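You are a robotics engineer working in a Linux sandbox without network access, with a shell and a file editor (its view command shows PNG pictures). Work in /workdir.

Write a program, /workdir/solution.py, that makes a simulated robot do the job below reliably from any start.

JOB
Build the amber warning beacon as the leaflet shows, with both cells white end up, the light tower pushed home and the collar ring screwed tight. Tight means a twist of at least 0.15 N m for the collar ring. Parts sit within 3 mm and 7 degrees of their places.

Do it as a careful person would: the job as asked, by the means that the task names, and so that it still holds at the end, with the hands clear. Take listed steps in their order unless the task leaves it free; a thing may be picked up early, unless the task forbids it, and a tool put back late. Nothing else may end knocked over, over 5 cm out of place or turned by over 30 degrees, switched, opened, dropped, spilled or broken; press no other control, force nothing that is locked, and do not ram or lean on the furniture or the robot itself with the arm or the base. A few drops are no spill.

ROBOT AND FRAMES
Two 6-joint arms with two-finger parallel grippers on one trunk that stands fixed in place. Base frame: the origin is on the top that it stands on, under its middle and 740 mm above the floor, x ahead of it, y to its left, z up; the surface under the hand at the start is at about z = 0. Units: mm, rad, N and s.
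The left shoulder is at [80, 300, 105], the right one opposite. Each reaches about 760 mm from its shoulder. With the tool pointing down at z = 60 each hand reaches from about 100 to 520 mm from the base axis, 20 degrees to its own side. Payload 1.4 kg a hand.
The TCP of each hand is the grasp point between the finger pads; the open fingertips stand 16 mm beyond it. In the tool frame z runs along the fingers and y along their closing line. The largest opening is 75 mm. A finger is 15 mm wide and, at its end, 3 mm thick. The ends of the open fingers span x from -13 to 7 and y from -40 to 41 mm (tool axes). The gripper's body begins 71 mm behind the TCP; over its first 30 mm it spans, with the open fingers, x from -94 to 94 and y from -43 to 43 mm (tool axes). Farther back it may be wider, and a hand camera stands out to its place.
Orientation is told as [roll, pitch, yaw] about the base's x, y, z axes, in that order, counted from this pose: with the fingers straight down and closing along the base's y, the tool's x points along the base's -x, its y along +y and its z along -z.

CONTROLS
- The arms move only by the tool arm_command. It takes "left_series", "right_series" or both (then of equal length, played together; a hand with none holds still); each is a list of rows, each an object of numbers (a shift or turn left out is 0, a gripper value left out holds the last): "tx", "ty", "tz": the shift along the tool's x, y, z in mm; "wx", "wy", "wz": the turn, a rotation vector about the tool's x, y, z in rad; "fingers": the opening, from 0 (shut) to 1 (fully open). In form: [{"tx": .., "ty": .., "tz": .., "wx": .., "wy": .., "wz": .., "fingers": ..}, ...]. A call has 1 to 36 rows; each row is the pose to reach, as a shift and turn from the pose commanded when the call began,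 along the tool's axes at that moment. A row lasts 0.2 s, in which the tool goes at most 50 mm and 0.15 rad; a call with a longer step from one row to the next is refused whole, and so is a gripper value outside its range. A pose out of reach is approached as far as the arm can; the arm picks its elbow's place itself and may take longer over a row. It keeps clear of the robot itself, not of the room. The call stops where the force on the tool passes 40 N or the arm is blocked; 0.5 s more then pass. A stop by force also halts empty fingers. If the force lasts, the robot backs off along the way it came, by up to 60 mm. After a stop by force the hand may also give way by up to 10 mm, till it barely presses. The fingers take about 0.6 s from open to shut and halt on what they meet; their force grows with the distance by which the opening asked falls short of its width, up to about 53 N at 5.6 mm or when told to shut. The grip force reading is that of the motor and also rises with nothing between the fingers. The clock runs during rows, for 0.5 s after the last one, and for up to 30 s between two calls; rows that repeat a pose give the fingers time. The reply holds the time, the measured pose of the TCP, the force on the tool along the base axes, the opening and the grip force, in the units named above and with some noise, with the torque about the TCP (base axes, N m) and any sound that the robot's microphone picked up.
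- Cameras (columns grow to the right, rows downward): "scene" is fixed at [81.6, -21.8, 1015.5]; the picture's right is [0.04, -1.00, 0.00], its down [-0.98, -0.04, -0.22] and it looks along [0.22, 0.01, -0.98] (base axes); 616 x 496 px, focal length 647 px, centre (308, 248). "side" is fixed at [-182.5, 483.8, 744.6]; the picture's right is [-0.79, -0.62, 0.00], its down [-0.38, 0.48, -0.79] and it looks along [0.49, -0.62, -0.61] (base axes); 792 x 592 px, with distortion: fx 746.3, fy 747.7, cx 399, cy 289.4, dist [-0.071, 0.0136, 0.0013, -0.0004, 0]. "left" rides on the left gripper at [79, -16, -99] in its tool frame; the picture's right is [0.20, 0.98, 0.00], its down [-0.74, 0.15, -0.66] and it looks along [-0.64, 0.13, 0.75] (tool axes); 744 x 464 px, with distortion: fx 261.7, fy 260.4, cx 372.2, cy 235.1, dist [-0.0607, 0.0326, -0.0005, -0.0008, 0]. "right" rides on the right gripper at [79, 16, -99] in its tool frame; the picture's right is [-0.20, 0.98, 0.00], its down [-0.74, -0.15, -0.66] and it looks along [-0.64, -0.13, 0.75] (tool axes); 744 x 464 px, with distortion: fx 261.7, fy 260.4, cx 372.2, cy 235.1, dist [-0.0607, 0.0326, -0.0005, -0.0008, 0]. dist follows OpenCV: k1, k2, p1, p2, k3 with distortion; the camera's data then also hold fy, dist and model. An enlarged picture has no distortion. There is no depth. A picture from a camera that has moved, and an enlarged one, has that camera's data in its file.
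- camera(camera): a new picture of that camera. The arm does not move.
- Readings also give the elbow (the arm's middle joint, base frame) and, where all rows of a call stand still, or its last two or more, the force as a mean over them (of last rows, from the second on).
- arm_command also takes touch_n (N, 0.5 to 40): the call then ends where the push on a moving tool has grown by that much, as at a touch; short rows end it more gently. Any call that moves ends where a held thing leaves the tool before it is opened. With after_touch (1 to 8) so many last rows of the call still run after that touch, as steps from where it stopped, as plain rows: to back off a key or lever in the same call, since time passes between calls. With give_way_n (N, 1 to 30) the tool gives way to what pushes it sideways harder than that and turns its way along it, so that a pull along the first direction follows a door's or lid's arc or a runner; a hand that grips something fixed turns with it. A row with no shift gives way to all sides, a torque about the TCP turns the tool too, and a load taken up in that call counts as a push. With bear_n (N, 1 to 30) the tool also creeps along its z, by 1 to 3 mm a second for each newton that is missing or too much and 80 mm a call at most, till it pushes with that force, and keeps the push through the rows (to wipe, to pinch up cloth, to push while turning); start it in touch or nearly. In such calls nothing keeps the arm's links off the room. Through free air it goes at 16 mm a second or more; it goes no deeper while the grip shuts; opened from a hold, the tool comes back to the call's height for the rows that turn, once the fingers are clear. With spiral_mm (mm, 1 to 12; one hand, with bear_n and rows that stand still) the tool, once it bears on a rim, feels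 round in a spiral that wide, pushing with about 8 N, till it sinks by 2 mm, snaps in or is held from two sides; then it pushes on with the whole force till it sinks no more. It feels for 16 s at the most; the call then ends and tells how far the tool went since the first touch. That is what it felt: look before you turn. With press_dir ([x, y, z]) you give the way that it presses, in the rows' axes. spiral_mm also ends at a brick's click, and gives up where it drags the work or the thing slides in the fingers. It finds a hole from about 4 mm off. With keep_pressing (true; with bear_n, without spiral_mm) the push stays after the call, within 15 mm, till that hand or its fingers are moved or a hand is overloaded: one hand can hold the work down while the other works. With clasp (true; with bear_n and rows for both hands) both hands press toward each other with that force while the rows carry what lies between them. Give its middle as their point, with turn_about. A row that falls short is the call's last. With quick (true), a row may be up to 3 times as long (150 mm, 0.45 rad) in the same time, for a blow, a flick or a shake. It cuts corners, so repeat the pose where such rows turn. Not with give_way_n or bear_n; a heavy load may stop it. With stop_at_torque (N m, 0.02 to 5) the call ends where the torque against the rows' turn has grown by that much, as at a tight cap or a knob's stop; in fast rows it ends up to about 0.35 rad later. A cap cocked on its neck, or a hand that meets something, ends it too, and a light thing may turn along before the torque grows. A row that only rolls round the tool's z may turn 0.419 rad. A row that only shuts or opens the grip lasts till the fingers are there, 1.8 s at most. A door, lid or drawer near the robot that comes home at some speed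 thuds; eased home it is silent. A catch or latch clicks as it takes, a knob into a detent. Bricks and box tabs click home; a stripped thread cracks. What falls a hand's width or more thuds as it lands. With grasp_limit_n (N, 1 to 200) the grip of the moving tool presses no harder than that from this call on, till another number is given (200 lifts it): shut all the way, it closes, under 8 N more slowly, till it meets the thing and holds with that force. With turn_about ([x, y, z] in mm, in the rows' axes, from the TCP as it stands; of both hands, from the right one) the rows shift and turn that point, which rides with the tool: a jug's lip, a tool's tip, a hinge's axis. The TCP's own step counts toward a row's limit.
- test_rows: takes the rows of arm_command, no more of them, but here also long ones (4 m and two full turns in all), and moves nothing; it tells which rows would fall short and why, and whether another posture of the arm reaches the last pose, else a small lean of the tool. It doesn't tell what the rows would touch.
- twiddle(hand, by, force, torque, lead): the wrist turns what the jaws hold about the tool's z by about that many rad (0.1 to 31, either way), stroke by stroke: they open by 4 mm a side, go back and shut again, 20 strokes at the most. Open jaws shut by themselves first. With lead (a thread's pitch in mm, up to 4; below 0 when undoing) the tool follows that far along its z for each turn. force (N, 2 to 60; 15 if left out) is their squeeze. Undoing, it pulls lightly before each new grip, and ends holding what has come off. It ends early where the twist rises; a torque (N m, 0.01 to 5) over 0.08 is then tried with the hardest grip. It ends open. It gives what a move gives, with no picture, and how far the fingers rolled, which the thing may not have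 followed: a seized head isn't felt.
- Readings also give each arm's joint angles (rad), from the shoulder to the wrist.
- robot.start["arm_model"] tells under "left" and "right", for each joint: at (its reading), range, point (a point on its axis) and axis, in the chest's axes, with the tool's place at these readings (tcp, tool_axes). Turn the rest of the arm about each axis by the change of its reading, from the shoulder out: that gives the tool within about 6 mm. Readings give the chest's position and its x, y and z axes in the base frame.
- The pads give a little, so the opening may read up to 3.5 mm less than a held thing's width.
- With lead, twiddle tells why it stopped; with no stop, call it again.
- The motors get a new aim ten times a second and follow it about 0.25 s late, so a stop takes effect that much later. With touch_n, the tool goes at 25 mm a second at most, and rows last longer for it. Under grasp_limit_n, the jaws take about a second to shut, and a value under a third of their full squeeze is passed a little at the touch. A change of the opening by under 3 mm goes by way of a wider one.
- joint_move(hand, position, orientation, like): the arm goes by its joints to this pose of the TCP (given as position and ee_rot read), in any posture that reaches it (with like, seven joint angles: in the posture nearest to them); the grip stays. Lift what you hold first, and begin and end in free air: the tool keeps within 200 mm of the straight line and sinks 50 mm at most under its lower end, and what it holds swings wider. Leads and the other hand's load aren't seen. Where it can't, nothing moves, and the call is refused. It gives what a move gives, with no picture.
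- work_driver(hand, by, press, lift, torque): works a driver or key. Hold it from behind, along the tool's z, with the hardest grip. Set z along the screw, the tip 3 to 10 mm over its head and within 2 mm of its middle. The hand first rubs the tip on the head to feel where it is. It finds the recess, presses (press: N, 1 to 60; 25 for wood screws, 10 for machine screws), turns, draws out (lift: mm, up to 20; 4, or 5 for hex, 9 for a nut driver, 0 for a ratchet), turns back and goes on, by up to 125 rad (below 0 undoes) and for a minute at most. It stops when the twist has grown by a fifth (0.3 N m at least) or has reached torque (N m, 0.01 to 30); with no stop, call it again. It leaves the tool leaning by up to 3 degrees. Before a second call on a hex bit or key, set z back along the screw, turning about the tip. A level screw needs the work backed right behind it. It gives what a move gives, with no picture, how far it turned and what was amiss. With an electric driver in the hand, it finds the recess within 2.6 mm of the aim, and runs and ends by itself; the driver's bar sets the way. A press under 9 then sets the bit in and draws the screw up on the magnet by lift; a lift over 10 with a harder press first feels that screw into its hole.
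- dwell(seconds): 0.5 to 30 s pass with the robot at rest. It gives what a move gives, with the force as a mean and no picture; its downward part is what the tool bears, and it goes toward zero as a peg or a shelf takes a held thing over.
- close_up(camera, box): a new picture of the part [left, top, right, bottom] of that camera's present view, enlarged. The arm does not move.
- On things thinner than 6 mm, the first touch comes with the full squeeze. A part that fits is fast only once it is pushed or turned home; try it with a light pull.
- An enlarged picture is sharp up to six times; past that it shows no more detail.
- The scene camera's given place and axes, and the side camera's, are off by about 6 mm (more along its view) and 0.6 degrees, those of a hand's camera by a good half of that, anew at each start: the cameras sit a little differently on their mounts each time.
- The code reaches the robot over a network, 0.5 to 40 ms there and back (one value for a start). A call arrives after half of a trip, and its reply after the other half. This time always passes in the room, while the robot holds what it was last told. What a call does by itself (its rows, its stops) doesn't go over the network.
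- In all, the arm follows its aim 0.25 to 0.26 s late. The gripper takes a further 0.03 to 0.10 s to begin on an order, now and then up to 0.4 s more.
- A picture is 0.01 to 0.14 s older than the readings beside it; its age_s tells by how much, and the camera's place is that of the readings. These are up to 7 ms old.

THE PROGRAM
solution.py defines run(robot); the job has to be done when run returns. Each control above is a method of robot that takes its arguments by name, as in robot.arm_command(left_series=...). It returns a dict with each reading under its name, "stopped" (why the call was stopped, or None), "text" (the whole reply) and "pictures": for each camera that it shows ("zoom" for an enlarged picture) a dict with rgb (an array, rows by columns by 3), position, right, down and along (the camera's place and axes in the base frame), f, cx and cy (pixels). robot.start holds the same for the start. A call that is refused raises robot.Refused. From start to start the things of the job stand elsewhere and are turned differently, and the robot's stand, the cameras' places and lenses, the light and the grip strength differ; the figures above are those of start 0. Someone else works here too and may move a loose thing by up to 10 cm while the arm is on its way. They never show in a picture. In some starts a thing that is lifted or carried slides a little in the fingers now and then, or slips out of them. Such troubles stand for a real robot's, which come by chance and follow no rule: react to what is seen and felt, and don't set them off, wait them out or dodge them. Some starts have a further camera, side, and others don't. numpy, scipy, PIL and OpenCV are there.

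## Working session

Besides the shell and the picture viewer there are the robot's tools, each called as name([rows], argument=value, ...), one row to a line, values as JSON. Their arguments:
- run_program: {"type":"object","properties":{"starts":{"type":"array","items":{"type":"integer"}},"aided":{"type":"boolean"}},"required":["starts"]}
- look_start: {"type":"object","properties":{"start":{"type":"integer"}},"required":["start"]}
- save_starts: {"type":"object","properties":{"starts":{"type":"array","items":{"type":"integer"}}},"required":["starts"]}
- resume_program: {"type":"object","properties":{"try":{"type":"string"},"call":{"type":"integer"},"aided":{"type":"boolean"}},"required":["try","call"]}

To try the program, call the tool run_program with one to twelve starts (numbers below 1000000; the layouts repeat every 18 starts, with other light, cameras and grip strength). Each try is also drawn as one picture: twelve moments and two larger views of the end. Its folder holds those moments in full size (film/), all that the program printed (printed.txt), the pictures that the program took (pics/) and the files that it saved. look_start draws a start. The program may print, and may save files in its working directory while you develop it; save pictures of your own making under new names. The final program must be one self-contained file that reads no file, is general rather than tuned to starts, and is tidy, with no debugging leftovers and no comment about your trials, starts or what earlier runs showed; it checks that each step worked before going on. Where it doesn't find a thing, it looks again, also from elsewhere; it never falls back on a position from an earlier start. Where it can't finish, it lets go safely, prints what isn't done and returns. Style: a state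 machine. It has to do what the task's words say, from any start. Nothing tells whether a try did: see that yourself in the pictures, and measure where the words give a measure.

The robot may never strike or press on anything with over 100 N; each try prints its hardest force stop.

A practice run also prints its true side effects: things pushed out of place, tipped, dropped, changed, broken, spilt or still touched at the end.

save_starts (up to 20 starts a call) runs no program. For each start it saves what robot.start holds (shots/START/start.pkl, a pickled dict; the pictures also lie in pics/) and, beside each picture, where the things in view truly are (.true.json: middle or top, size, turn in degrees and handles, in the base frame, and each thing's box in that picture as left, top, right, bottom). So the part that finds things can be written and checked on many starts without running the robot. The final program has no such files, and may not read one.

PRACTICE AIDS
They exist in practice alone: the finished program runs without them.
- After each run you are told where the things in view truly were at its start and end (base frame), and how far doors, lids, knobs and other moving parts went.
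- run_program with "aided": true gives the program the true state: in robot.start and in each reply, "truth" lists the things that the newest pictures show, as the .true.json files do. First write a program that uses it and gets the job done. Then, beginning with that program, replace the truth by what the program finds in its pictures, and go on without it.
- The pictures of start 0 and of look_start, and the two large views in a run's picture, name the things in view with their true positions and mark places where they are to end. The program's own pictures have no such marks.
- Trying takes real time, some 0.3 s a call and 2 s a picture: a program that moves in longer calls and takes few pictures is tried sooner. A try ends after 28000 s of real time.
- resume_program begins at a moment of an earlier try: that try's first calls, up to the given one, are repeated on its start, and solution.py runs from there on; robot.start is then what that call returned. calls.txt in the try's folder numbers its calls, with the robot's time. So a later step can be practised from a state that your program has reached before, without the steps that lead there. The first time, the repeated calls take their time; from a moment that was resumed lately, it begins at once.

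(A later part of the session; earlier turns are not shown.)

```bash
cd /workdir; ls; wc -l src/*.py; cat src/00_head.py src/05_geom.py src/10_shapes.py src/12_parts.py
```

```text
__pycache__
exp
kin.py
mont.py
pics
runs
shots
show_truth.py
solution.py
src
start0
   21 src/00_head.py
   69 src/05_geom.py
  126 src/10_shapes.py
   78 src/12_parts.py
  155 src/20_vision.py
  191 src/30_arm.py
   77 src/35_calib.py
  717 total
"""Builds the amber warning beacon: cells, flasher board, light tower, seal ring, lens and collar ring.

Parts are found in the fixed cameras and then measured in enlarged hand-camera pictures by fitting their
outlines. The same pictures calibrate each arm, whose readings are some degrees off. A state machine takes the
leaflet's steps in order, looks at the result of each one, and repeats what did not work.
Units: mm, rad, N. Poses are 4 x 4 matrices in the base frame.
"""
import itertools

import cv2
import numpy as np
from scipy import ndimage

UP = np.array([0.0, 0.0, 1.0])
DEG = np.pi / 180


class Setback(Exception):
    """A step did not work out; the state machine looks again and decides what to repeat."""


# ---------------------------------------------------------------- geometry

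def rot(vector):
    return cv2.Rodrigues(np.asarray(vector, float))[0]


def rotvec(matrix):
    return cv2.Rodrigues(np.ascontiguousarray(matrix[:3, :3]))[0].ravel()


def frame(position=(0, 0, 0), rotation=None):
    pose = np.eye(4)
    pose[:3, 3] = position
    if rotation is not None:
        pose[:3, :3] = rotation
    return pose


def upright(position, yaw=0.0):
    return frame(position, rot(UP * yaw))


def inverse(pose):
    return frame(-pose[:3, :3].T @ pose[:3, 3], pose[:3, :3].T)


def apply(pose, points):
    return np.asarray(points, float) @ pose[:3, :3].T + pose[:3, 3]


def shifted(pose, shift):
    return frame(pose[:3, 3] + shift, pose[:3, :3])


def nudged(pose, twist):
    """The pose shifted by twist[:3] and turned about its own origin by twist[3:], both in base axes."""
    return frame(pose[:3, 3] + twist[:3], rot(twist[3:]) @ pose[:3, :3])


def twist_to(start, end):
    return np.r_[end[:3, 3] - start[:3, 3], rotvec(end[:3, :3] @ start[:3, :3].T)]


def unit(vectors):
    vectors = np.asarray(vectors, float)
    return vectors / np.maximum(np.linalg.norm(vectors, axis=-1, keepdims=True), 1e-9)


def norm(vector):
    return float(np.linalg.norm(vector))


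def wrapped(angle, period=2 * np.pi):
    return (angle + period / 2) % period - period / 2


def yaw_of(pose):
    return float(np.arctan2(pose[1, 0] - pose[0, 1], pose[0, 0] + pose[1, 1]))


def tilt_of(pose):
    return float(np.arccos(np.clip(pose[2, 2], -1, 1)))


def orthonormal(matrix):
    u, _, v = np.linalg.svd(matrix)
    return u @ v


# ---------------------------------------------------------------- shapes

# What tells the two sides of an edge apart: weights on the logarithms of red, green and blue.
CUES = {
    "dark": (-0.5, -0.5, -0.5),
    "faint": (-1.5, -1.5, -1.5),
    "light": (0.5, 0.5, 0.5),
    "white": (3.0, -2.0, 0.5),
    "yellow": (0.5, 0.5, -1.0),
    "blue": (-1.0, 0.0, 1.0),
    "red": (1.5, -1.5, 0.0),
    "amber": (1.5, -0.5, -1.0),
}
SIDES = {"in": (-1, 0), "out": (1, 0), "up": (0, 1), "down": (0, -1)}


class Rim:
    """A level circle. Its cue colour lies to `side`; `arc` may keep only the half near to or far from the eye."""

    def __init__(self, radius, z, cue, side="in", arc=None, at=(0, 0)):
        self.radius, self.centre, self.cue, self.side, self.arc = radius, np.array([*at, z], float), cue, side, arc
        self.count = int(np.clip(2 * np.pi * radius / 1.4, 16, 90))

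    def sample(self, eye):
        angles = (np.arange(self.count) + 0.5) * 2 * np.pi / self.count
        radial = np.stack([np.cos(angles), np.sin(angles), 0 * angles], 1)
        points = self.centre + self.radius * radial
        facing = (unit(eye - points) * radial).sum(1)
        keep = {None: np.ones(self.count, bool), "near": facing > 0.08, "far": facing < 0.0}[self.arc]
        outward, upward = SIDES[self.side]
        return points, np.cross(UP, radial), outward * radial + upward * UP, keep


class Flank:
    """The two outlines of an upright cylinder or cone, from (radius, z) `low` to `high`."""

    def __init__(self, low, high, cue, at=(0, 0)):
        self.low, self.high, self.cue, self.at = low, high, cue, np.array([*at, 0], float)
        self.count = int(np.clip(abs(high[1] - low[1]) / 1.4, 2, 24))

    def sample(self, eye):
        (r0, z0), (r1, z1) = self.low, self.high
        slope = (r1 - r0) / (z1 - z0)
        away = eye - self.at
        cosine = (r0 + slope * (away[2] - z0)) / max(np.hypot(*away[:2]), 1e-6)
        angles = np.arctan2(away[1], away[0]) + np.repeat([-1, 1], self.count) * np.arccos(np.clip(cosine, -1, 1))
        radial = np.stack([np.cos(angles), np.sin(angles), 0 * angles], 1)
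        heights = np.tile((np.arange(self.count) + 0.5) / self.count, 2)[:, None] * (z1 - z0)
        points = self.at + (r0 + slope * heights) * radial + (z0 + heights) * UP
        return points, unit(UP + slope * radial), -radial, np.full(len(points), abs(cosine) < 0.95)


class Line:
    """A straight edge with its cue colour toward `side`; it counts only where the eye sees the face `shown`
    and does not see the face `hidden` (both are outward normals)."""

    def __init__(self, start, end, cue, side, shown=None, hidden=None):
        self.start, self.end, self.side = np.array(start, float), np.array(end, float), np.array(side, float)
        self.cue, self.shown, self.hidden = cue, shown, hidden
        self.count = int(np.clip(norm(self.end - self.start) / 1.4, 2, 24))

    def sample(self, eye):
        along = self.end - self.start
        points = self.start + (np.arange(self.count)[:, None] + 0.5) / self.count * along
        sight = unit(eye - self.start - along / 2)
        keep = ((self.shown is None or sight @ self.shown > 0.15)
                and (self.hidden is None or sight @ self.hidden < 0.02))
        ones = np.ones((self.count, 1))
        return points, ones * unit(along), ones * self.side, np.full(self.count, keep)


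def outline(corners, cue, shown):
    """The edges of a flat polygon filled with the cue colour."""
    corners = np.array(corners, float)
    return [Line(a, b, cue, corners.mean(0) - (a + b) / 2, shown=np.array(shown, float))
            for a, b in zip(corners, np.roll(corners, -1, 0))]


def box_outline(low, high, cue):
    """The edges of a box, each counted where it parts a face that is seen from one that is not."""
    bounds, axes, edges = np.array([low, high], float), np.eye(3), []
    for face, other in itertools.permutations(range(3), 2):
        along = 3 - face - other
        for i, j in itertools.product((0, 1), repeat=2):
            ends = np.zeros((2, 3))
            ends[:, face], ends[:, other], ends[:, along] = bounds[i, face], bounds[j, other], bounds[:, along]
            shown, hidden = (2 * i - 1) * axes[face], (2 * j - 1) * axes[other]
            edges.append(Line(*ends, cue, -hidden, shown, hidden))
    return edges


class Tube:
    """An upright solid of revolution with straight walls."""

    def __init__(self, radius, z0, z1, bore=0.0, at=(0, 0)):
        self.radius, self.z0, self.z1, self.bore, self.at = radius, z0, z1, bore, at

    def distance(self, points):
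        r = np.hypot(points[..., 0] - self.at[0], points[..., 1] - self.at[1])
        sideways = np.maximum(r - self.radius, self.bore - r) if self.bore else r - self.radius
        return np.maximum(sideways, np.maximum(self.z0 - points[..., 2], points[..., 2] - self.z1))


class Box:
    def __init__(self, low, high):
        self.low, self.high = np.array(low, float), np.array(high, float)

    def distance(self, points):
        return np.maximum(self.low - points, points - self.high).max(-1)


class Shape:
    """The edges by which a thing is recognised and the solids that it fills."""

    def __init__(self, edges, solids, clear=False):
        self.edges, self.solids, self.clear = edges, solids, clear
        self.cues = np.concatenate([[list(CUES).index(edge.cue)] * len(edge.sample(UP)[0]) for edge in edges] or [[]])
        self.cues = self.cues.astype(int)

    def distance(self, points):
        return np.min([solid.distance(points) for solid in self.solids], 0)

    def sample(self, eye):
        return [np.concatenate(column) for column in zip(*(edge.sample(eye) for edge in self.edges))]


# ---------------------------------------------------------------- the parts, each in its own frame (z up, 0 at its foot)

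WELL_X, WELL_FLOOR, NECK_TOP = 9.2, 38.0, 53.3
POST_Y, POST_SHOULDER, POST_TIP = 14.4, 65.5, 74.0
SEAL_SEAT, SEAL_HEIGHT = 45.0, 3.0
SOCKET_TOP, TOWER_HALF, TOWER_HEIGHT, BLADE_LENGTH = 11.6, 6.3, 23.6, 8.1


def base_shape():
    edges = [Rim(29.75, 0, "dark", "up", "near"), Rim(29.75, 7.65, "dark", "in", "far"),
             Flank((29.75, 0), (29.75, 7.65), "dark"), Rim(27.2, 7.65, "yellow", "up", "near"),
             Flank((27.3, 15), (27.3, 32), "yellow"), Rim(24.65, 33, "yellow", "out", "near"),
             Flank((24.9, 38), (24.9, 43), "dark"), Rim(24.8, 44, "dark", "in", "far"),
             Rim(20.05, NECK_TOP, "dark", "in", "far"), Rim(20.05, NECK_TOP, "faint", "down", "near")]
    solids = [Tube(29.75, 0, 7.65), Tube(27.2, 0, 32.7), Tube(24.65, 0, 44), Tube(20.05, 0, NECK_TOP - 0.8)]
    for k in (-1, 1):
        well, post = (k * WELL_X, 0), (0, k * POST_Y)
        edges += [Rim(8.5, NECK_TOP, "faint", "in", "near", well), Rim(8.15, NECK_TOP - 0.8, "faint", "in", "far", well),
                  Flank((2.65, NECK_TOP), (2.65, POST_SHOULDER), "faint", post),
                  Flank((1.66, POST_SHOULDER), (1.66, 70.8), "dark", post),
                  Flank((1.66, 70.8), (0.4, POST_TIP), "dark", post)]
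        solids += [Tube(2.65, 0, POST_SHOULDER, at=post), Tube(1.66, 0, 71, at=post), Tube(0.9, 0, POST_TIP, at=post)]
    return Shape(edges, solids)


def cell_shape():
    return Shape([Rim(7.5, 0, "blue", "up", "near"), Flank((7.5, 0), (7.5, 18.1), "blue"),
                  Rim(7.5, 18.1, "blue", "down", "near"), Flank((7.5, 18.1), (7.5, 25.5), "white"),
                  Rim(7.5, 25.5, "white", "in", "far"), Rim(4.2, 25.5, "blue"), Rim(2.9, 26.6, "blue", "out"),
                  Rim(7.5, 0, "blue", "in", "far")],
                 [Tube(7.5, 0, 25.5), Tube(2.9, 0, 26.6)])


def board_shape():
    socket = (-8.48, -6.0, 1.3), (8.48, 6.0, SOCKET_TOP)
    edges = [Rim(18.55, 1.3, "white")] + box_outline(*socket, "dark")
    for y in (-POST_Y, POST_Y):
        edges += [Rim(3.25, 1.3, "yellow", at=(0, y)), Rim(2.3, 1.3, "yellow", "out", at=(0, y))]
    return Shape(edges, [Tube(18.55, 0, 1.3), Box(*socket)])


def tower_shape():
    """The foot of the tower is that of its white body; the blades reach below it."""
    body = (-TOWER_HALF, -TOWER_HALF, 0), (TOWER_HALF, TOWER_HALF, TOWER_HEIGHT)
    edges = box_outline(*body, "white")
    for quarter, z in itertools.product(range(4), (4.4, 11.8, 19.2)):
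        turn = rot(UP * quarter * np.pi / 2)
        lamp = [(TOWER_HALF + 0.35, 2.57 * a, z + 2.57 * b) for a, b in ((-1, -1), (1, -1), (1, 1), (-1, 1))]
        edges += outline(lamp @ turn.T, "yellow", turn[:, 0])
    for x in (-3.35, 3.35):
        edges += [Line((x + k * 1.52, 0, 0), (x + k * 1.52, 0, 2 - BLADE_LENGTH), "yellow", (-k, 0, 0)) for k in (-1, 1)]
        edges += [Line((x - 0.4, 0, -BLADE_LENGTH), (x + 0.4, 0, -BLADE_LENGTH), "yellow", UP)]
    return Shape(edges, [Box(*body)])


def seal_shape():
    return Shape([Rim(24.85, 0, "red", "up", "near"), Rim(24.85, SEAL_HEIGHT, "red", "in", "far"),
                  Rim(20.55, SEAL_HEIGHT, "red", "out", "near"), Rim(20.55, SEAL_HEIGHT, "light", "out", "far")],
                 [Tube(24.85, 0, SEAL_HEIGHT, 20.55)])


def lens_shape():
    return Shape([Rim(24.8, 0, "amber", "up", "near"), Flank((22.2, 14), (21.25, 52), "amber"),
                  Rim(19.8, 58.7, "amber", "in", "far")],
                 [Tube(24.8, 0, 2.5), Tube(21.2, 0, 55), Tube(19.3, 0, 58.2), Tube(12, 0, 62)])


def collar_shape():
    return Shape([Rim(29.45, 0, "dark", "up", "near"), Flank((29.25, 2), (29.25, 17.5), "dark"),
                  Rim(28.25, 19.5, "dark", "in", "far"), Rim(23.05, 19.5, "dark", "out", "near"),
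                  Rim(25.8, 0, "dark", "up", "far")],
                 [Tube(29.2, 0, 17, 26.0), Tube(28.2, 17, 19.5, 23.05)])


SHAPES = {"base": base_shape(), "cell": cell_shape(), "board": board_shape(), "tower": tower_shape(),
          "seal": seal_shape(), "lens": lens_shape(), "collar": collar_shape()}
```

```bash
cd /workdir; cat src/20_vision.py src/30_arm.py src/35_calib.py; cat exp/common.py
```

```text
# ---------------------------------------------------------------- pictures and fitting

RAY_STEPS = np.r_[np.arange(0.6, 6, 0.6), np.arange(6, 30, 1.5), np.arange(30, 120, 3.0)]
CUE_WEIGHTS = np.array(list(CUES.values()), np.float32)


def camera_pose(picture):
    axes = np.array([picture["right"], picture["down"], picture["along"]], float).T
    return frame(picture["position"], orthonormal(axes))


class View:
    """A picture with the pose of its camera and the things, as (shape, pose), that may hide others in it."""

    def __init__(self, picture, pose=None, screens=()):
        self.rgb = picture["rgb"].astype(np.float32)
        self.logs = np.log(cv2.GaussianBlur(self.rgb, (0, 0), 1.0) + 12)
        self.size = np.array(self.rgb.shape[1::-1])
        self.pose = camera_pose(picture) if pose is None else pose
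        self.focal = np.array([picture["f"], picture.get("fy", picture["f"])], float)
        self.centre = np.array([picture["cx"], picture["cy"]], float) - 0.5
        self.dist = np.array(picture.get("dist", np.zeros(5)), float)
        self.screens = list(screens)

    @property
    def eye(self):
        return self.pose[:3, 3]

    def project(self, points):
        local = apply(inverse(self.pose), points)
        flat = np.clip(local[..., :2] / np.maximum(local[..., 2:], 1e-3), -3, 3)
        square = (flat ** 2).sum(-1, keepdims=True)
        return flat * (1 + self.dist[0] * square + self.dist[1] * square ** 2) * self.focal + self.centre

    def on_plane(self, pixels, z):
        seen = flat = (np.asarray(pixels, float) - self.centre) / self.focal
        for _ in range(6):
            square = (flat ** 2).sum(-1, keepdims=True)
            flat = seen / (1 + self.dist[0] * square + self.dist[1] * square ** 2)
        rays = np.concatenate([flat, np.ones_like(flat[..., :1])], -1) @ self.pose[:3, :3].T
        return self.eye + rays * (z - self.eye[2]) / np.minimum(rays[..., 2:], -1e-3)

    def scale(self, point):
        """Pixels per mm at a point."""
        return self.focal[0] / max(apply(inverse(self.pose), point)[2], 1.0)

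    def holds(self, pixels, margin=3):
        return ((pixels > margin) & (pixels < self.size - 1 - margin)).all(-1)

    def hidden(self, points, screens):
        rays = points[:, None] + RAY_STEPS[:, None] * unit(self.eye - points)[:, None]
        covered = np.zeros(len(points), bool)
        for shape, pose in screens:
            if not shape.clear:
                covered |= (shape.distance(apply(inverse(pose), rays)) < -0.12).any(1)
        return covered

    def read(self, image, pixels):
        pixels = pixels.astype(np.float32)
        return cv2.remap(image, pixels[..., 0], pixels[..., 1], cv2.INTER_LINEAR, borderMode=cv2.BORDER_REPLICATE)


class Trace:
    """The points of a shape's edges that a view shows, with their places and normals in the picture."""

    def __init__(self, view, shape, pose, chosen=None):
        points, tangents, sides, keep = shape.sample(apply(inverse(pose), view.eye))
        points = apply(pose, points)
        if chosen is None:
            chosen = np.flatnonzero(keep)
            chosen = chosen[~view.hidden(points[chosen], [(shape, pose)] + view.screens)]
        self.chosen, self.points, self.cues = chosen, points[chosen], shape.cues[chosen]
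        self.pixels = view.project(self.points)
        ahead = unit(view.project(self.points + 0.1 * tangents[chosen] @ pose[:3, :3].T) - self.pixels)
        inward = view.project(self.points + 0.1 * unit(sides[chosen]) @ pose[:3, :3].T) - self.pixels
        normals = ahead[:, ::-1] * [1, -1]
        self.normals = normals * np.sign((normals * inward).sum(1))[:, None]


def find_edges(view, trace, reach):
    """For each traced point: how far along its normal the picture's edge lies, and how strong that edge is."""
    half = int(np.ceil(reach)) + 4
    offsets = np.arange(-half, half + 1)
    along = trace.normals[:, ::-1] * [1, -1]
    pixels = trace.pixels[:, None] + offsets[:, None] * trace.normals[:, None]
    colours = np.mean([view.read(view.rgb, pixels + k * along[:, None]) for k in (-2, -1, 0, 1, 2)], 0)
    signal = (np.log(colours + 12) * CUE_WEIGHTS[trace.cues][:, None]).sum(-1)
    rise = 3 * ndimage.gaussian_filter1d(signal, 1.2, axis=1, order=1, mode="nearest")
    peaks = (rise >= np.roll(rise, 1, 1)) & (rise >= np.roll(rise, -1, 1)) & (np.abs(offsets) <= half - 4)
    merit = np.where(peaks, np.tanh(rise / 0.4), -1) * np.exp(-(offsets / reach) ** 2)
    best, rows = merit.argmax(1).clip(4, 2 * half - 4), np.arange(len(merit))
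    window = colours[rows[:, None], best[:, None] + np.arange(-4, 5)]
    step = window[:, 6] - window[:, 2]
    slopes = np.maximum((np.diff(window, axis=1) * step[:, None]).sum(-1), 0) ** 2
    slopes *= [0.2, 0.8, 1, 1, 1, 1, 0.8, 0.2]
    fine = (slopes * np.arange(-3.5, 4)).sum(1) / np.maximum(slopes.sum(1), 1e-6)
    strength = np.where(merit[rows, best] > 0, rise[rows, best], 0) * view.holds(trace.pixels)
    return offsets[best] + fine, strength


class Fit:
    """A fitted pose, the share of edge points that were met, and the pose's information matrix."""

    def __init__(self, pose, quality=0.0, count=0, information=None):
        self.pose, self.quality, self.count = pose, quality, count
        self.information = np.zeros((6, 6)) if information is None else information


def fit(view, shape, pose, spread, reach=2.0):
    """Draws a shape's edges onto those of the picture. `spread` tells how well the pose is known: six
    deviations (shift and turn, base axes) or their covariance; `reach` is the first search range in mm."""
    spread = np.asarray(spread, float)
    prior = np.diag(1 / spread ** 2) if spread.ndim == 1 else np.linalg.inv(spread)
    scale, start, chosen = view.scale(pose[:3, 3]), pose, None
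    ranges = np.geomspace(max(reach * scale, 2.5), max(0.3 * scale, 2.0), 7)
    for turn, span in enumerate(ranges):
        trace = Trace(view, shape, pose, None if turn in (0, 3) else chosen)
        chosen = trace.chosen
        if len(chosen) < 8:
            return Fit(start)
        gaps, strength = find_edges(view, trace, span)
        arms = trace.points - pose[:3, 3]
        moves = [np.broadcast_to(axis, arms.shape) for axis in np.eye(3)] + [np.cross(axis, arms) for axis in np.eye(3)]
        jacobian = np.stack([((view.project(trace.points + 1e-3 * move) - trace.pixels) * trace.normals).sum(1) / 1e-3
                             for move in moves], 1)
        trust = np.clip((strength - 0.05) / 0.25, 0, 1)
        twist, drift = np.zeros(6), twist_to(start, pose)
        for width in np.geomspace(span, max(span / 4, 0.9), 5):
            weights = trust / (1 + ((gaps - jacobian @ twist) / width) ** 2) ** 2 / (2 * width) ** 2
            information = (jacobian.T * weights) @ jacobian
            twist = np.linalg.solve(information + prior, (jacobian.T * weights) @ gaps - prior @ drift)
        pose = nudged(pose, twist)
    met = (np.abs(gaps - jacobian @ twist) < max(0.22 * scale, 1.2)) & (strength > 0.12)
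    shown = view.holds(trace.pixels)
    return Fit(pose, met.sum() / max(shown.sum(), 0.5 * len(shown)), int(met.sum()), information)


def search(view, shape, pose, radius, grain=1.5):
    """Slides a shape over the picture, by up to `radius` mm on the level; gives the best score and pose."""
    trace = Trace(view, shape, pose)
    if len(trace.chosen) < 8:
        return -1.0, pose
    centre = trace.points.mean(0)
    scale = view.scale(centre)
    gap = max(grain * scale * 0.8, 1.0)
    steps = np.arange(-np.ceil(radius / grain), np.ceil(radius / grain) + 1) * grain
    shifts = np.array([(x, y, 0) for x in steps for y in steps if np.hypot(x, y) <= radius + 1e-6])
    slides = view.project(centre + shifts) - view.project(centre)
    some = slice(None, None, max(1, len(trace.chosen) // 110))
    pixels, normals = trace.pixels[some] + slides[:, None], gap * trace.normals[some]
    contrast = view.read(view.logs, pixels + normals) - view.read(view.logs, pixels - normals)
    scores = (np.tanh((contrast * CUE_WEIGHTS[trace.cues[some]]).sum(-1) / 0.5) * view.holds(pixels)).mean(1)
    return float(scores.max()), shifted(pose, shifts[scores.argmax()])


# ---------------------------------------------------------------- the arms

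TOOL_DOWN = np.diag([-1.0, 1.0, -1.0])
UPPER_ARM, FOREARM, WRIST, HAND = 264.0, np.array([-60.0, 0, 245.0]), 74.0, np.array([44.0, 0, 166.2])
FULL_OPENING, FINGERTIP = 75.0, 16.0
# Along a finger: z, the x of its slanting back edge, and its thickness. Its straight front edge is at x = 7.
FINGER_Z = np.array([-76, -62, -52, -45, -33, -10, 16.0])
FINGER_BACK = np.array([-96, -94, -64, -56, -45, -27.5, -4.7])
FINGER_THICKNESS = np.array([27, 27, 24.5, 21.6, 16.7, 7.3, 2.9])
# How far an arm may be off: six joint zeros, a shift and turn of its foot, a shift and turn of its tool.
ARM_ERRORS = np.r_[[3 * DEG] * 6, [15.0] * 3, [1.2 * DEG] * 3, [1.5] * 3, [0.4 * DEG] * 3]


class Fingers:
    """Both fingers at one opening, as a solid in the tool frame, grown by `margin`."""

    def __init__(self, opening, margin):
        self.opening, self.margin = opening, margin

    def distance(self, points):
        x, y, z = points[..., 0], np.abs(points[..., 1]) - self.opening / 2, points[..., 2]
        return np.max([x - 7, np.interp(z, FINGER_Z, FINGER_BACK) - x, -y, y - np.interp(z, FINGER_Z, FINGER_THICKNESS),
                       z - FINGERTIP], 0) - self.margin


def finger_shape(opening):
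    edges = []
    for k in (-1, 1):
        def at(x, y, z):
            return x, k * (opening / 2 + y), z
        edges += [Line(at(7, 3.22, 14), at(7.2, 7.32, -9.5), "dark", (0, -k, 0)),
                  Line(at(7.2, 8.15, -12.5), at(7.5, 21.6, -45), "dark", (0, -k, 0)),
                  Line(at(5.5, 0, 15.7), at(-3.2, 0, 15.7), "dark", -UP), Line(at(7, 1, 16), at(7, 1.8, 16), "dark", -UP),
                  Line(at(-6.2, 0, 14.3), at(-31, 0.86, -14), "dark", (1, 0, -0.5))]
    return Shape(edges, [Fingers(opening, -1.5)])


def hand_spheres(opening, side):
    """The gripper and its camera as rows of x, y, z and radius in the tool frame."""
    rows = []
    for z, k in itertools.product((16, 13, 10, 6, 2, -3, -10, -18, -26, -35, -45, -54, -62), (-1, 1)):
        back, thickness = np.interp(z, FINGER_Z, FINGER_BACK), np.interp(z, FINGER_Z, FINGER_THICKNESS)
        for x in np.linspace(back, 7, 2 + int((7 - back) / (3.0 if z > 0 else 9.0))):
            rows += [(x, k * (opening / 2 + y), z, 0) for y in (0, thickness)]
    wide = max(opening / 2 + 13, 30)
    rows += [(x, y, -85, 15) for x in np.linspace(-83, 0, 5) for y in np.linspace(-wide, wide, 5)]
    rows += [(-50, 0, -120, 44), (-44, 0, -160, 38), (87, 17 if side == "right" else -17, -108, 21)]
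    rows += [(x, 0, -122, 16) for x in (5, 30, 55)]
    return np.array(rows, float)


def cross_matrix(v):
    return np.array([[0, -v[2], v[1]], [v[2], 0, -v[0]], [-v[1], v[0], 0]])


class Arm:
    """One arm. Joint angles are as read; poses are true ones, as far as `errors` is calibrated."""

    def __init__(self, link, side):
        self.link, self.side = link, side
        start = link.reply
        model = start["arm_model"][side]
        self.foot = np.array(start["chest position"]) + [*model["point"][0][:2], 0]
        self.limits = np.array(model["range"])[[0, 1, 3, 4, 5, 6]]
        self.limits[4] -= np.pi / 2
        if side == "left":
            self.limits[0] = -self.limits[0, ::-1]
        self.errors = np.zeros(18)
        self.aim = self.reading
        self.home = self.joints
        self.picture = start["pictures"][side]
        self.mount = inverse(self.reading) @ camera_pose(self.picture)
        self.held = None

    @property
    def reading(self):
        roll, pitch, yaw = self.link.reply[self.side + "_ee_rot"]
        turn = rot([0, 0, yaw]) @ rot([0, pitch, 0]) @ rot([roll, 0, 0])
        return frame(self.link.reply[self.side + "_position"], turn @ TOOL_DOWN)

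    @property
    def joints(self):
        return self.solve(self.reading, strict=False)

    @property
    def opening(self):
        return self.link.reply[self.side + "_width"]

    @property
    def pose(self):
        return self.pose_at(self.joints)

    def chain(self, q):
        """The ideal arm: its tool pose, and each joint's axis and a point on it."""
        x, y = np.eye(3)[:2]
        base = rot(UP * q[0])
        upper, fore, wrist = (base @ rot(y * angle) for angle in np.cumsum(q[1:4]))
        tool = wrist @ rot(x * q[4]) @ rot(UP * q[5])
        points = np.cumsum([self.foot, 20 * base[:, 0], UPPER_ARM * upper[:, 2], fore @ FOREARM, WRIST * wrist[:, 2],
                            0 * UP], 0)
        axes = np.array([UP, base[:, 1], base[:, 1], base[:, 1], wrist[:, 0], tool[:, 2]])
        return frame(points[5] + tool @ HAND, tool), axes, points

    def solve(self, pose, strict=True):
        """The ideal arm's joints for a tool pose; None where it is out of reach, if strict."""
        wrist = pose[:3, 3] - pose[:3, :3] @ HAND - self.foot
        swing = np.arctan2(wrist[1], wrist[0])
        local = rot(-UP * swing) @ pose[:3, :3]
        pitch = np.arctan2(local[0, 2], local[2, 2])
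        out, high = np.hypot(*wrist[:2]) - 20 - WRIST * np.sin(pitch), wrist[2] - WRIST * np.cos(pitch)
        fore = norm(FOREARM)
        cosine = (out ** 2 + high ** 2 - UPPER_ARM ** 2 - fore ** 2) / (2 * UPPER_ARM * fore)
        if strict and abs(cosine) > 0.93:
            return None
        bend = np.arccos(np.clip(cosine, -1, 1))
        shoulder = np.arctan2(out, high) - np.arctan2(fore * np.sin(bend), UPPER_ARM + fore * np.cos(bend))
        elbow = bend - np.arctan2(FOREARM[0], FOREARM[2])
        return np.array([swing, shoulder, elbow, wrapped(pitch - shoulder - elbow),
                         np.arcsin(np.clip(-local[1, 2], -1, 1)), np.arctan2(local[1, 0], local[1, 1])])

    def corrections(self):
        foot = nudged(frame(self.foot), self.errors[6:12]) @ frame(-self.foot)
        return foot, nudged(np.eye(4), self.errors[12:])

    def pose_at(self, q):
        foot, tool = self.corrections()
        return foot @ self.chain(q + self.errors[:6])[0] @ tool

    def joints_for(self, pose, margin=0.0):
        """The readings at which the tool truly has this pose, or None where that is beyond the arm."""
        foot, tool = self.corrections()
        true = self.solve(inverse(foot) @ pose @ inverse(tool))
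        if true is None:
            return None
        q = true - self.errors[:6]
        return q if min(self.slack(q), self.slack(true)) >= margin else None

    def slack(self, q):
        return min((q - self.limits[:, 0]).min(), (self.limits[:, 1] - q).min())

    def error_jacobian(self, q, point):
        """How a point that rides with the tool is shifted and turned by each of the arm's errors."""
        pose, axes, points = self.chain(q + self.errors[:6])
        blocks = [np.vstack([np.cross(axes, point - points).T, axes.T])]
        for turn, origin in ((np.eye(3), self.foot), (pose[:3, :3], pose[:3, 3])):
            blocks.append(np.block([[turn, -cross_matrix(point - origin) @ turn], [np.zeros((3, 3)), turn]]))
        return np.hstack(blocks)

    def link_spheres(self, q):
        _, axes, points = self.chain(q + self.errors[:6])
        points = apply(self.corrections()[0], points)
        centres = [*np.linspace(points[1], points[2], 6)[1:], *np.linspace(points[2], points[3], 6)[1:],
                   (points[3] + points[4]) / 2 - 40 * axes[4], points[4] - 40 * axes[4]]
        return np.c_[centres, np.full(len(centres), 42.0)]

    def play(self, path, fingers=None, adapt=True, **options):
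        """Runs through these joint angles, a row each, and tells why the call stopped, if it did. With `adapt`,
        most of what the arm falls short by is made up for in the next call."""
        back, rows = inverse(self.aim), []
        for q in path:
            goal = self.chain(q)[0]
            step = back @ goal
            rows.append(dict(zip(("tx", "ty", "tz", "wx", "wy", "wz"), map(float, (*step[:3, 3], *rotvec(step))))))
            if fingers is not None:
                rows[-1]["fingers"] = float(np.clip(fingers / FULL_OPENING, 0, 1))
        stopped = self.link.call("arm_command", **{self.side + "_series": rows}, **options)["stopped"]
        self.aim = self.reading if stopped else nudged(goal, twist_to(goal, self.reading) * adapt * 0.6)
        return stopped

    def stay(self, rows=1, fingers=None, **options):
        return self.play([self.solve(self.aim, strict=False)] * rows, fingers, adapt=False, **options)


class Link:
    """The way to the robot; keeps the newest readings."""

    def __init__(self, robot):
        self.robot, self.reply = robot, robot.start

    def call(self, control, **arguments):
        reply = getattr(self.robot, control)(**arguments)
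        self.reply = {**self.reply, **reply}
        return reply

    def close_up(self, camera, box):
        return self.robot.close_up(camera=camera, box=[int(edge) for edge in box])["pictures"]["zoom"]

    def camera(self, camera):
        return self.robot.camera(camera=camera)["pictures"][camera]


# ---------------------------------------------------------------- calibration

POSE_NOISE = np.r_[[0.45] * 3, [0.15 * DEG] * 3]
UNKNOWN = np.r_[[40.0] * 3, [0.5] * 3]


class Landmark:
    """A thing for as long as it stays put: its best pose, and the first guess with its deviations."""

    def __init__(self, pose, spread):
        self.pose, self.guess, self.spread = pose, pose, np.asarray(spread, float)


class Calibration:
    """Finds the errors of both arms and the poses of landmarks from all that the hand cameras have seen."""

    def __init__(self, arms):
        self.arms, self.sightings, self.landmarks = arms, [], []
        self.covariance = None
        self.solve()

    def add(self, arm, landmark, result):
        if landmark not in self.landmarks:
            self.landmarks.append(landmark)
        pose = arm.pose
        lever = np.eye(6)
        lever[:3, 3:] = -cross_matrix(result.pose[:3, 3] - pose[:3, 3])
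        noise = 4 * np.linalg.inv(result.information + np.diag(UNKNOWN ** -2.0)) + (lever * POSE_NOISE ** 2) @ lever.T
        self.sightings.append((arm, arm.joints, inverse(pose) @ result.pose, np.linalg.inv(noise), landmark))
        self.solve()

    def columns(self, item):
        if item in self.arms:
            return 18 * self.arms.index(item) + np.arange(18)
        return 18 * len(self.arms) + 6 * self.landmarks.index(item) + np.arange(6)

    def solve(self):
        for turn in range(4):
            size = 18 * len(self.arms) + 6 * len(self.landmarks)
            normal, gradient = np.zeros((size, size)), np.zeros(size)

            def weigh(columns, jacobian, residual, weight):
                normal[np.ix_(columns, columns)] += jacobian.T @ weight @ jacobian
                gradient[columns] += jacobian.T @ weight @ residual

            for arm in self.arms:
                weigh(self.columns(arm), np.eye(18), arm.errors, np.diag(ARM_ERRORS ** -2.0))
                tip = arm.pose_at(arm.home)[:3, 3]
                weigh(self.columns(arm), arm.error_jacobian(arm.home, tip)[:3], tip - arm.chain(arm.home)[0][:3, 3],
                      np.eye(3) / 7.0 ** 2)
            for mark in self.landmarks:
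                weigh(self.columns(mark), np.eye(6), twist_to(mark.guess, mark.pose), np.diag(mark.spread ** -2.0))
            for index, (arm, q, seen, weight, mark) in enumerate(self.sightings):
                pose = arm.pose_at(q) @ seen
                residual = twist_to(mark.pose, pose)
                fresh = turn < 2 and index == len(self.sightings) - 1
                trust = 1.0 if fresh else 1 / (1 + residual @ weight @ residual / 16)
                weigh(np.r_[self.columns(arm), self.columns(mark)],
                      np.hstack([arm.error_jacobian(q, pose[:3, 3]), -np.eye(6)]), residual, trust * weight)
            self.covariance = np.linalg.inv(normal)
            step = -self.covariance @ gradient
            for arm in self.arms:
                arm.errors = arm.errors + step[self.columns(arm)]
            for mark in self.landmarks:
                mark.pose = nudged(mark.pose, step[self.columns(mark)])

    def doubt(self, arm, landmark):
        """The covariance of a landmark's pose as this arm's camera will see it now."""
        jacobian, columns = arm.error_jacobian(arm.joints, landmark.pose[:3, 3]), self.columns(arm)
        own = np.diag(POSE_NOISE ** 2)
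        if landmark in self.landmarks:
            jacobian, columns = np.hstack([jacobian, -np.eye(6)]), np.r_[columns, self.columns(landmark)]
        else:
            own = own + np.diag(landmark.spread ** 2)
        return jacobian @ self.covariance[np.ix_(columns, columns)] @ jacobian.T + own


import sys,os,glob,pickle,json,time
from PIL import Image
for f in sorted(glob.glob('/workdir/src/[0-8]*.py')): exec(compile(open(f).read(),f,'exec'))
np.set_printoptions(precision=2,suppress=True,linewidth=200)
def load(run):
    R=pickle.load(open(f'{run}/rec.pkl','rb'))
    for r in R: r['pic']=dict(r['cam'],rgb=np.array(Image.open(f"{run}/{r['file']}").convert('RGB')))
    return R
def draw(view,items,gamma=0.7,text=None):
    im=(255*(view.rgb/255)**gamma).astype(np.uint8).copy()
    for shape,pose in items:
        t=Trace(view,shape,pose)
        if not len(t.chosen): continue
        sc=view.scale(pose[:3,3]); g,s=find_edges(view,t,max(.3*sc,2))
        for p,gg,ss in zip(t.pixels,g,s):
            ok=abs(gg)<max(.22*sc,1.2) and ss>.12
            cv2.circle(im,tuple(int(round(v*16)) for v in p),18,(0,255,0) if ok else (255,0,255),-1,cv2.LINE_AA,4)
    if text: cv2.putText(im,text,(4,im.shape[0]-8),0,.5,(255,255,0),1,cv2.LINE_AA)
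    return im
def sheet(ims,out,cols=2,w=None):
    if w: ims=[cv2.resize(i,(w,int(i.shape[0]*w/i.shape[1])),interpolation=cv2.INTER_AREA) for i in ims]
    H=max(i.shape[0] for i in ims);W=max(i.shape[1] for i in ims); M=np.zeros((H*((len(ims)+cols-1)//cols),W*cols,3),np.uint8)
    for k,i in enumerate(ims): M[k//cols*H:k//cols*H+i.shape[0],k%cols*W:k%cols*W+i.shape[1]]=i
    Image.fromarray(M).save(out)
```

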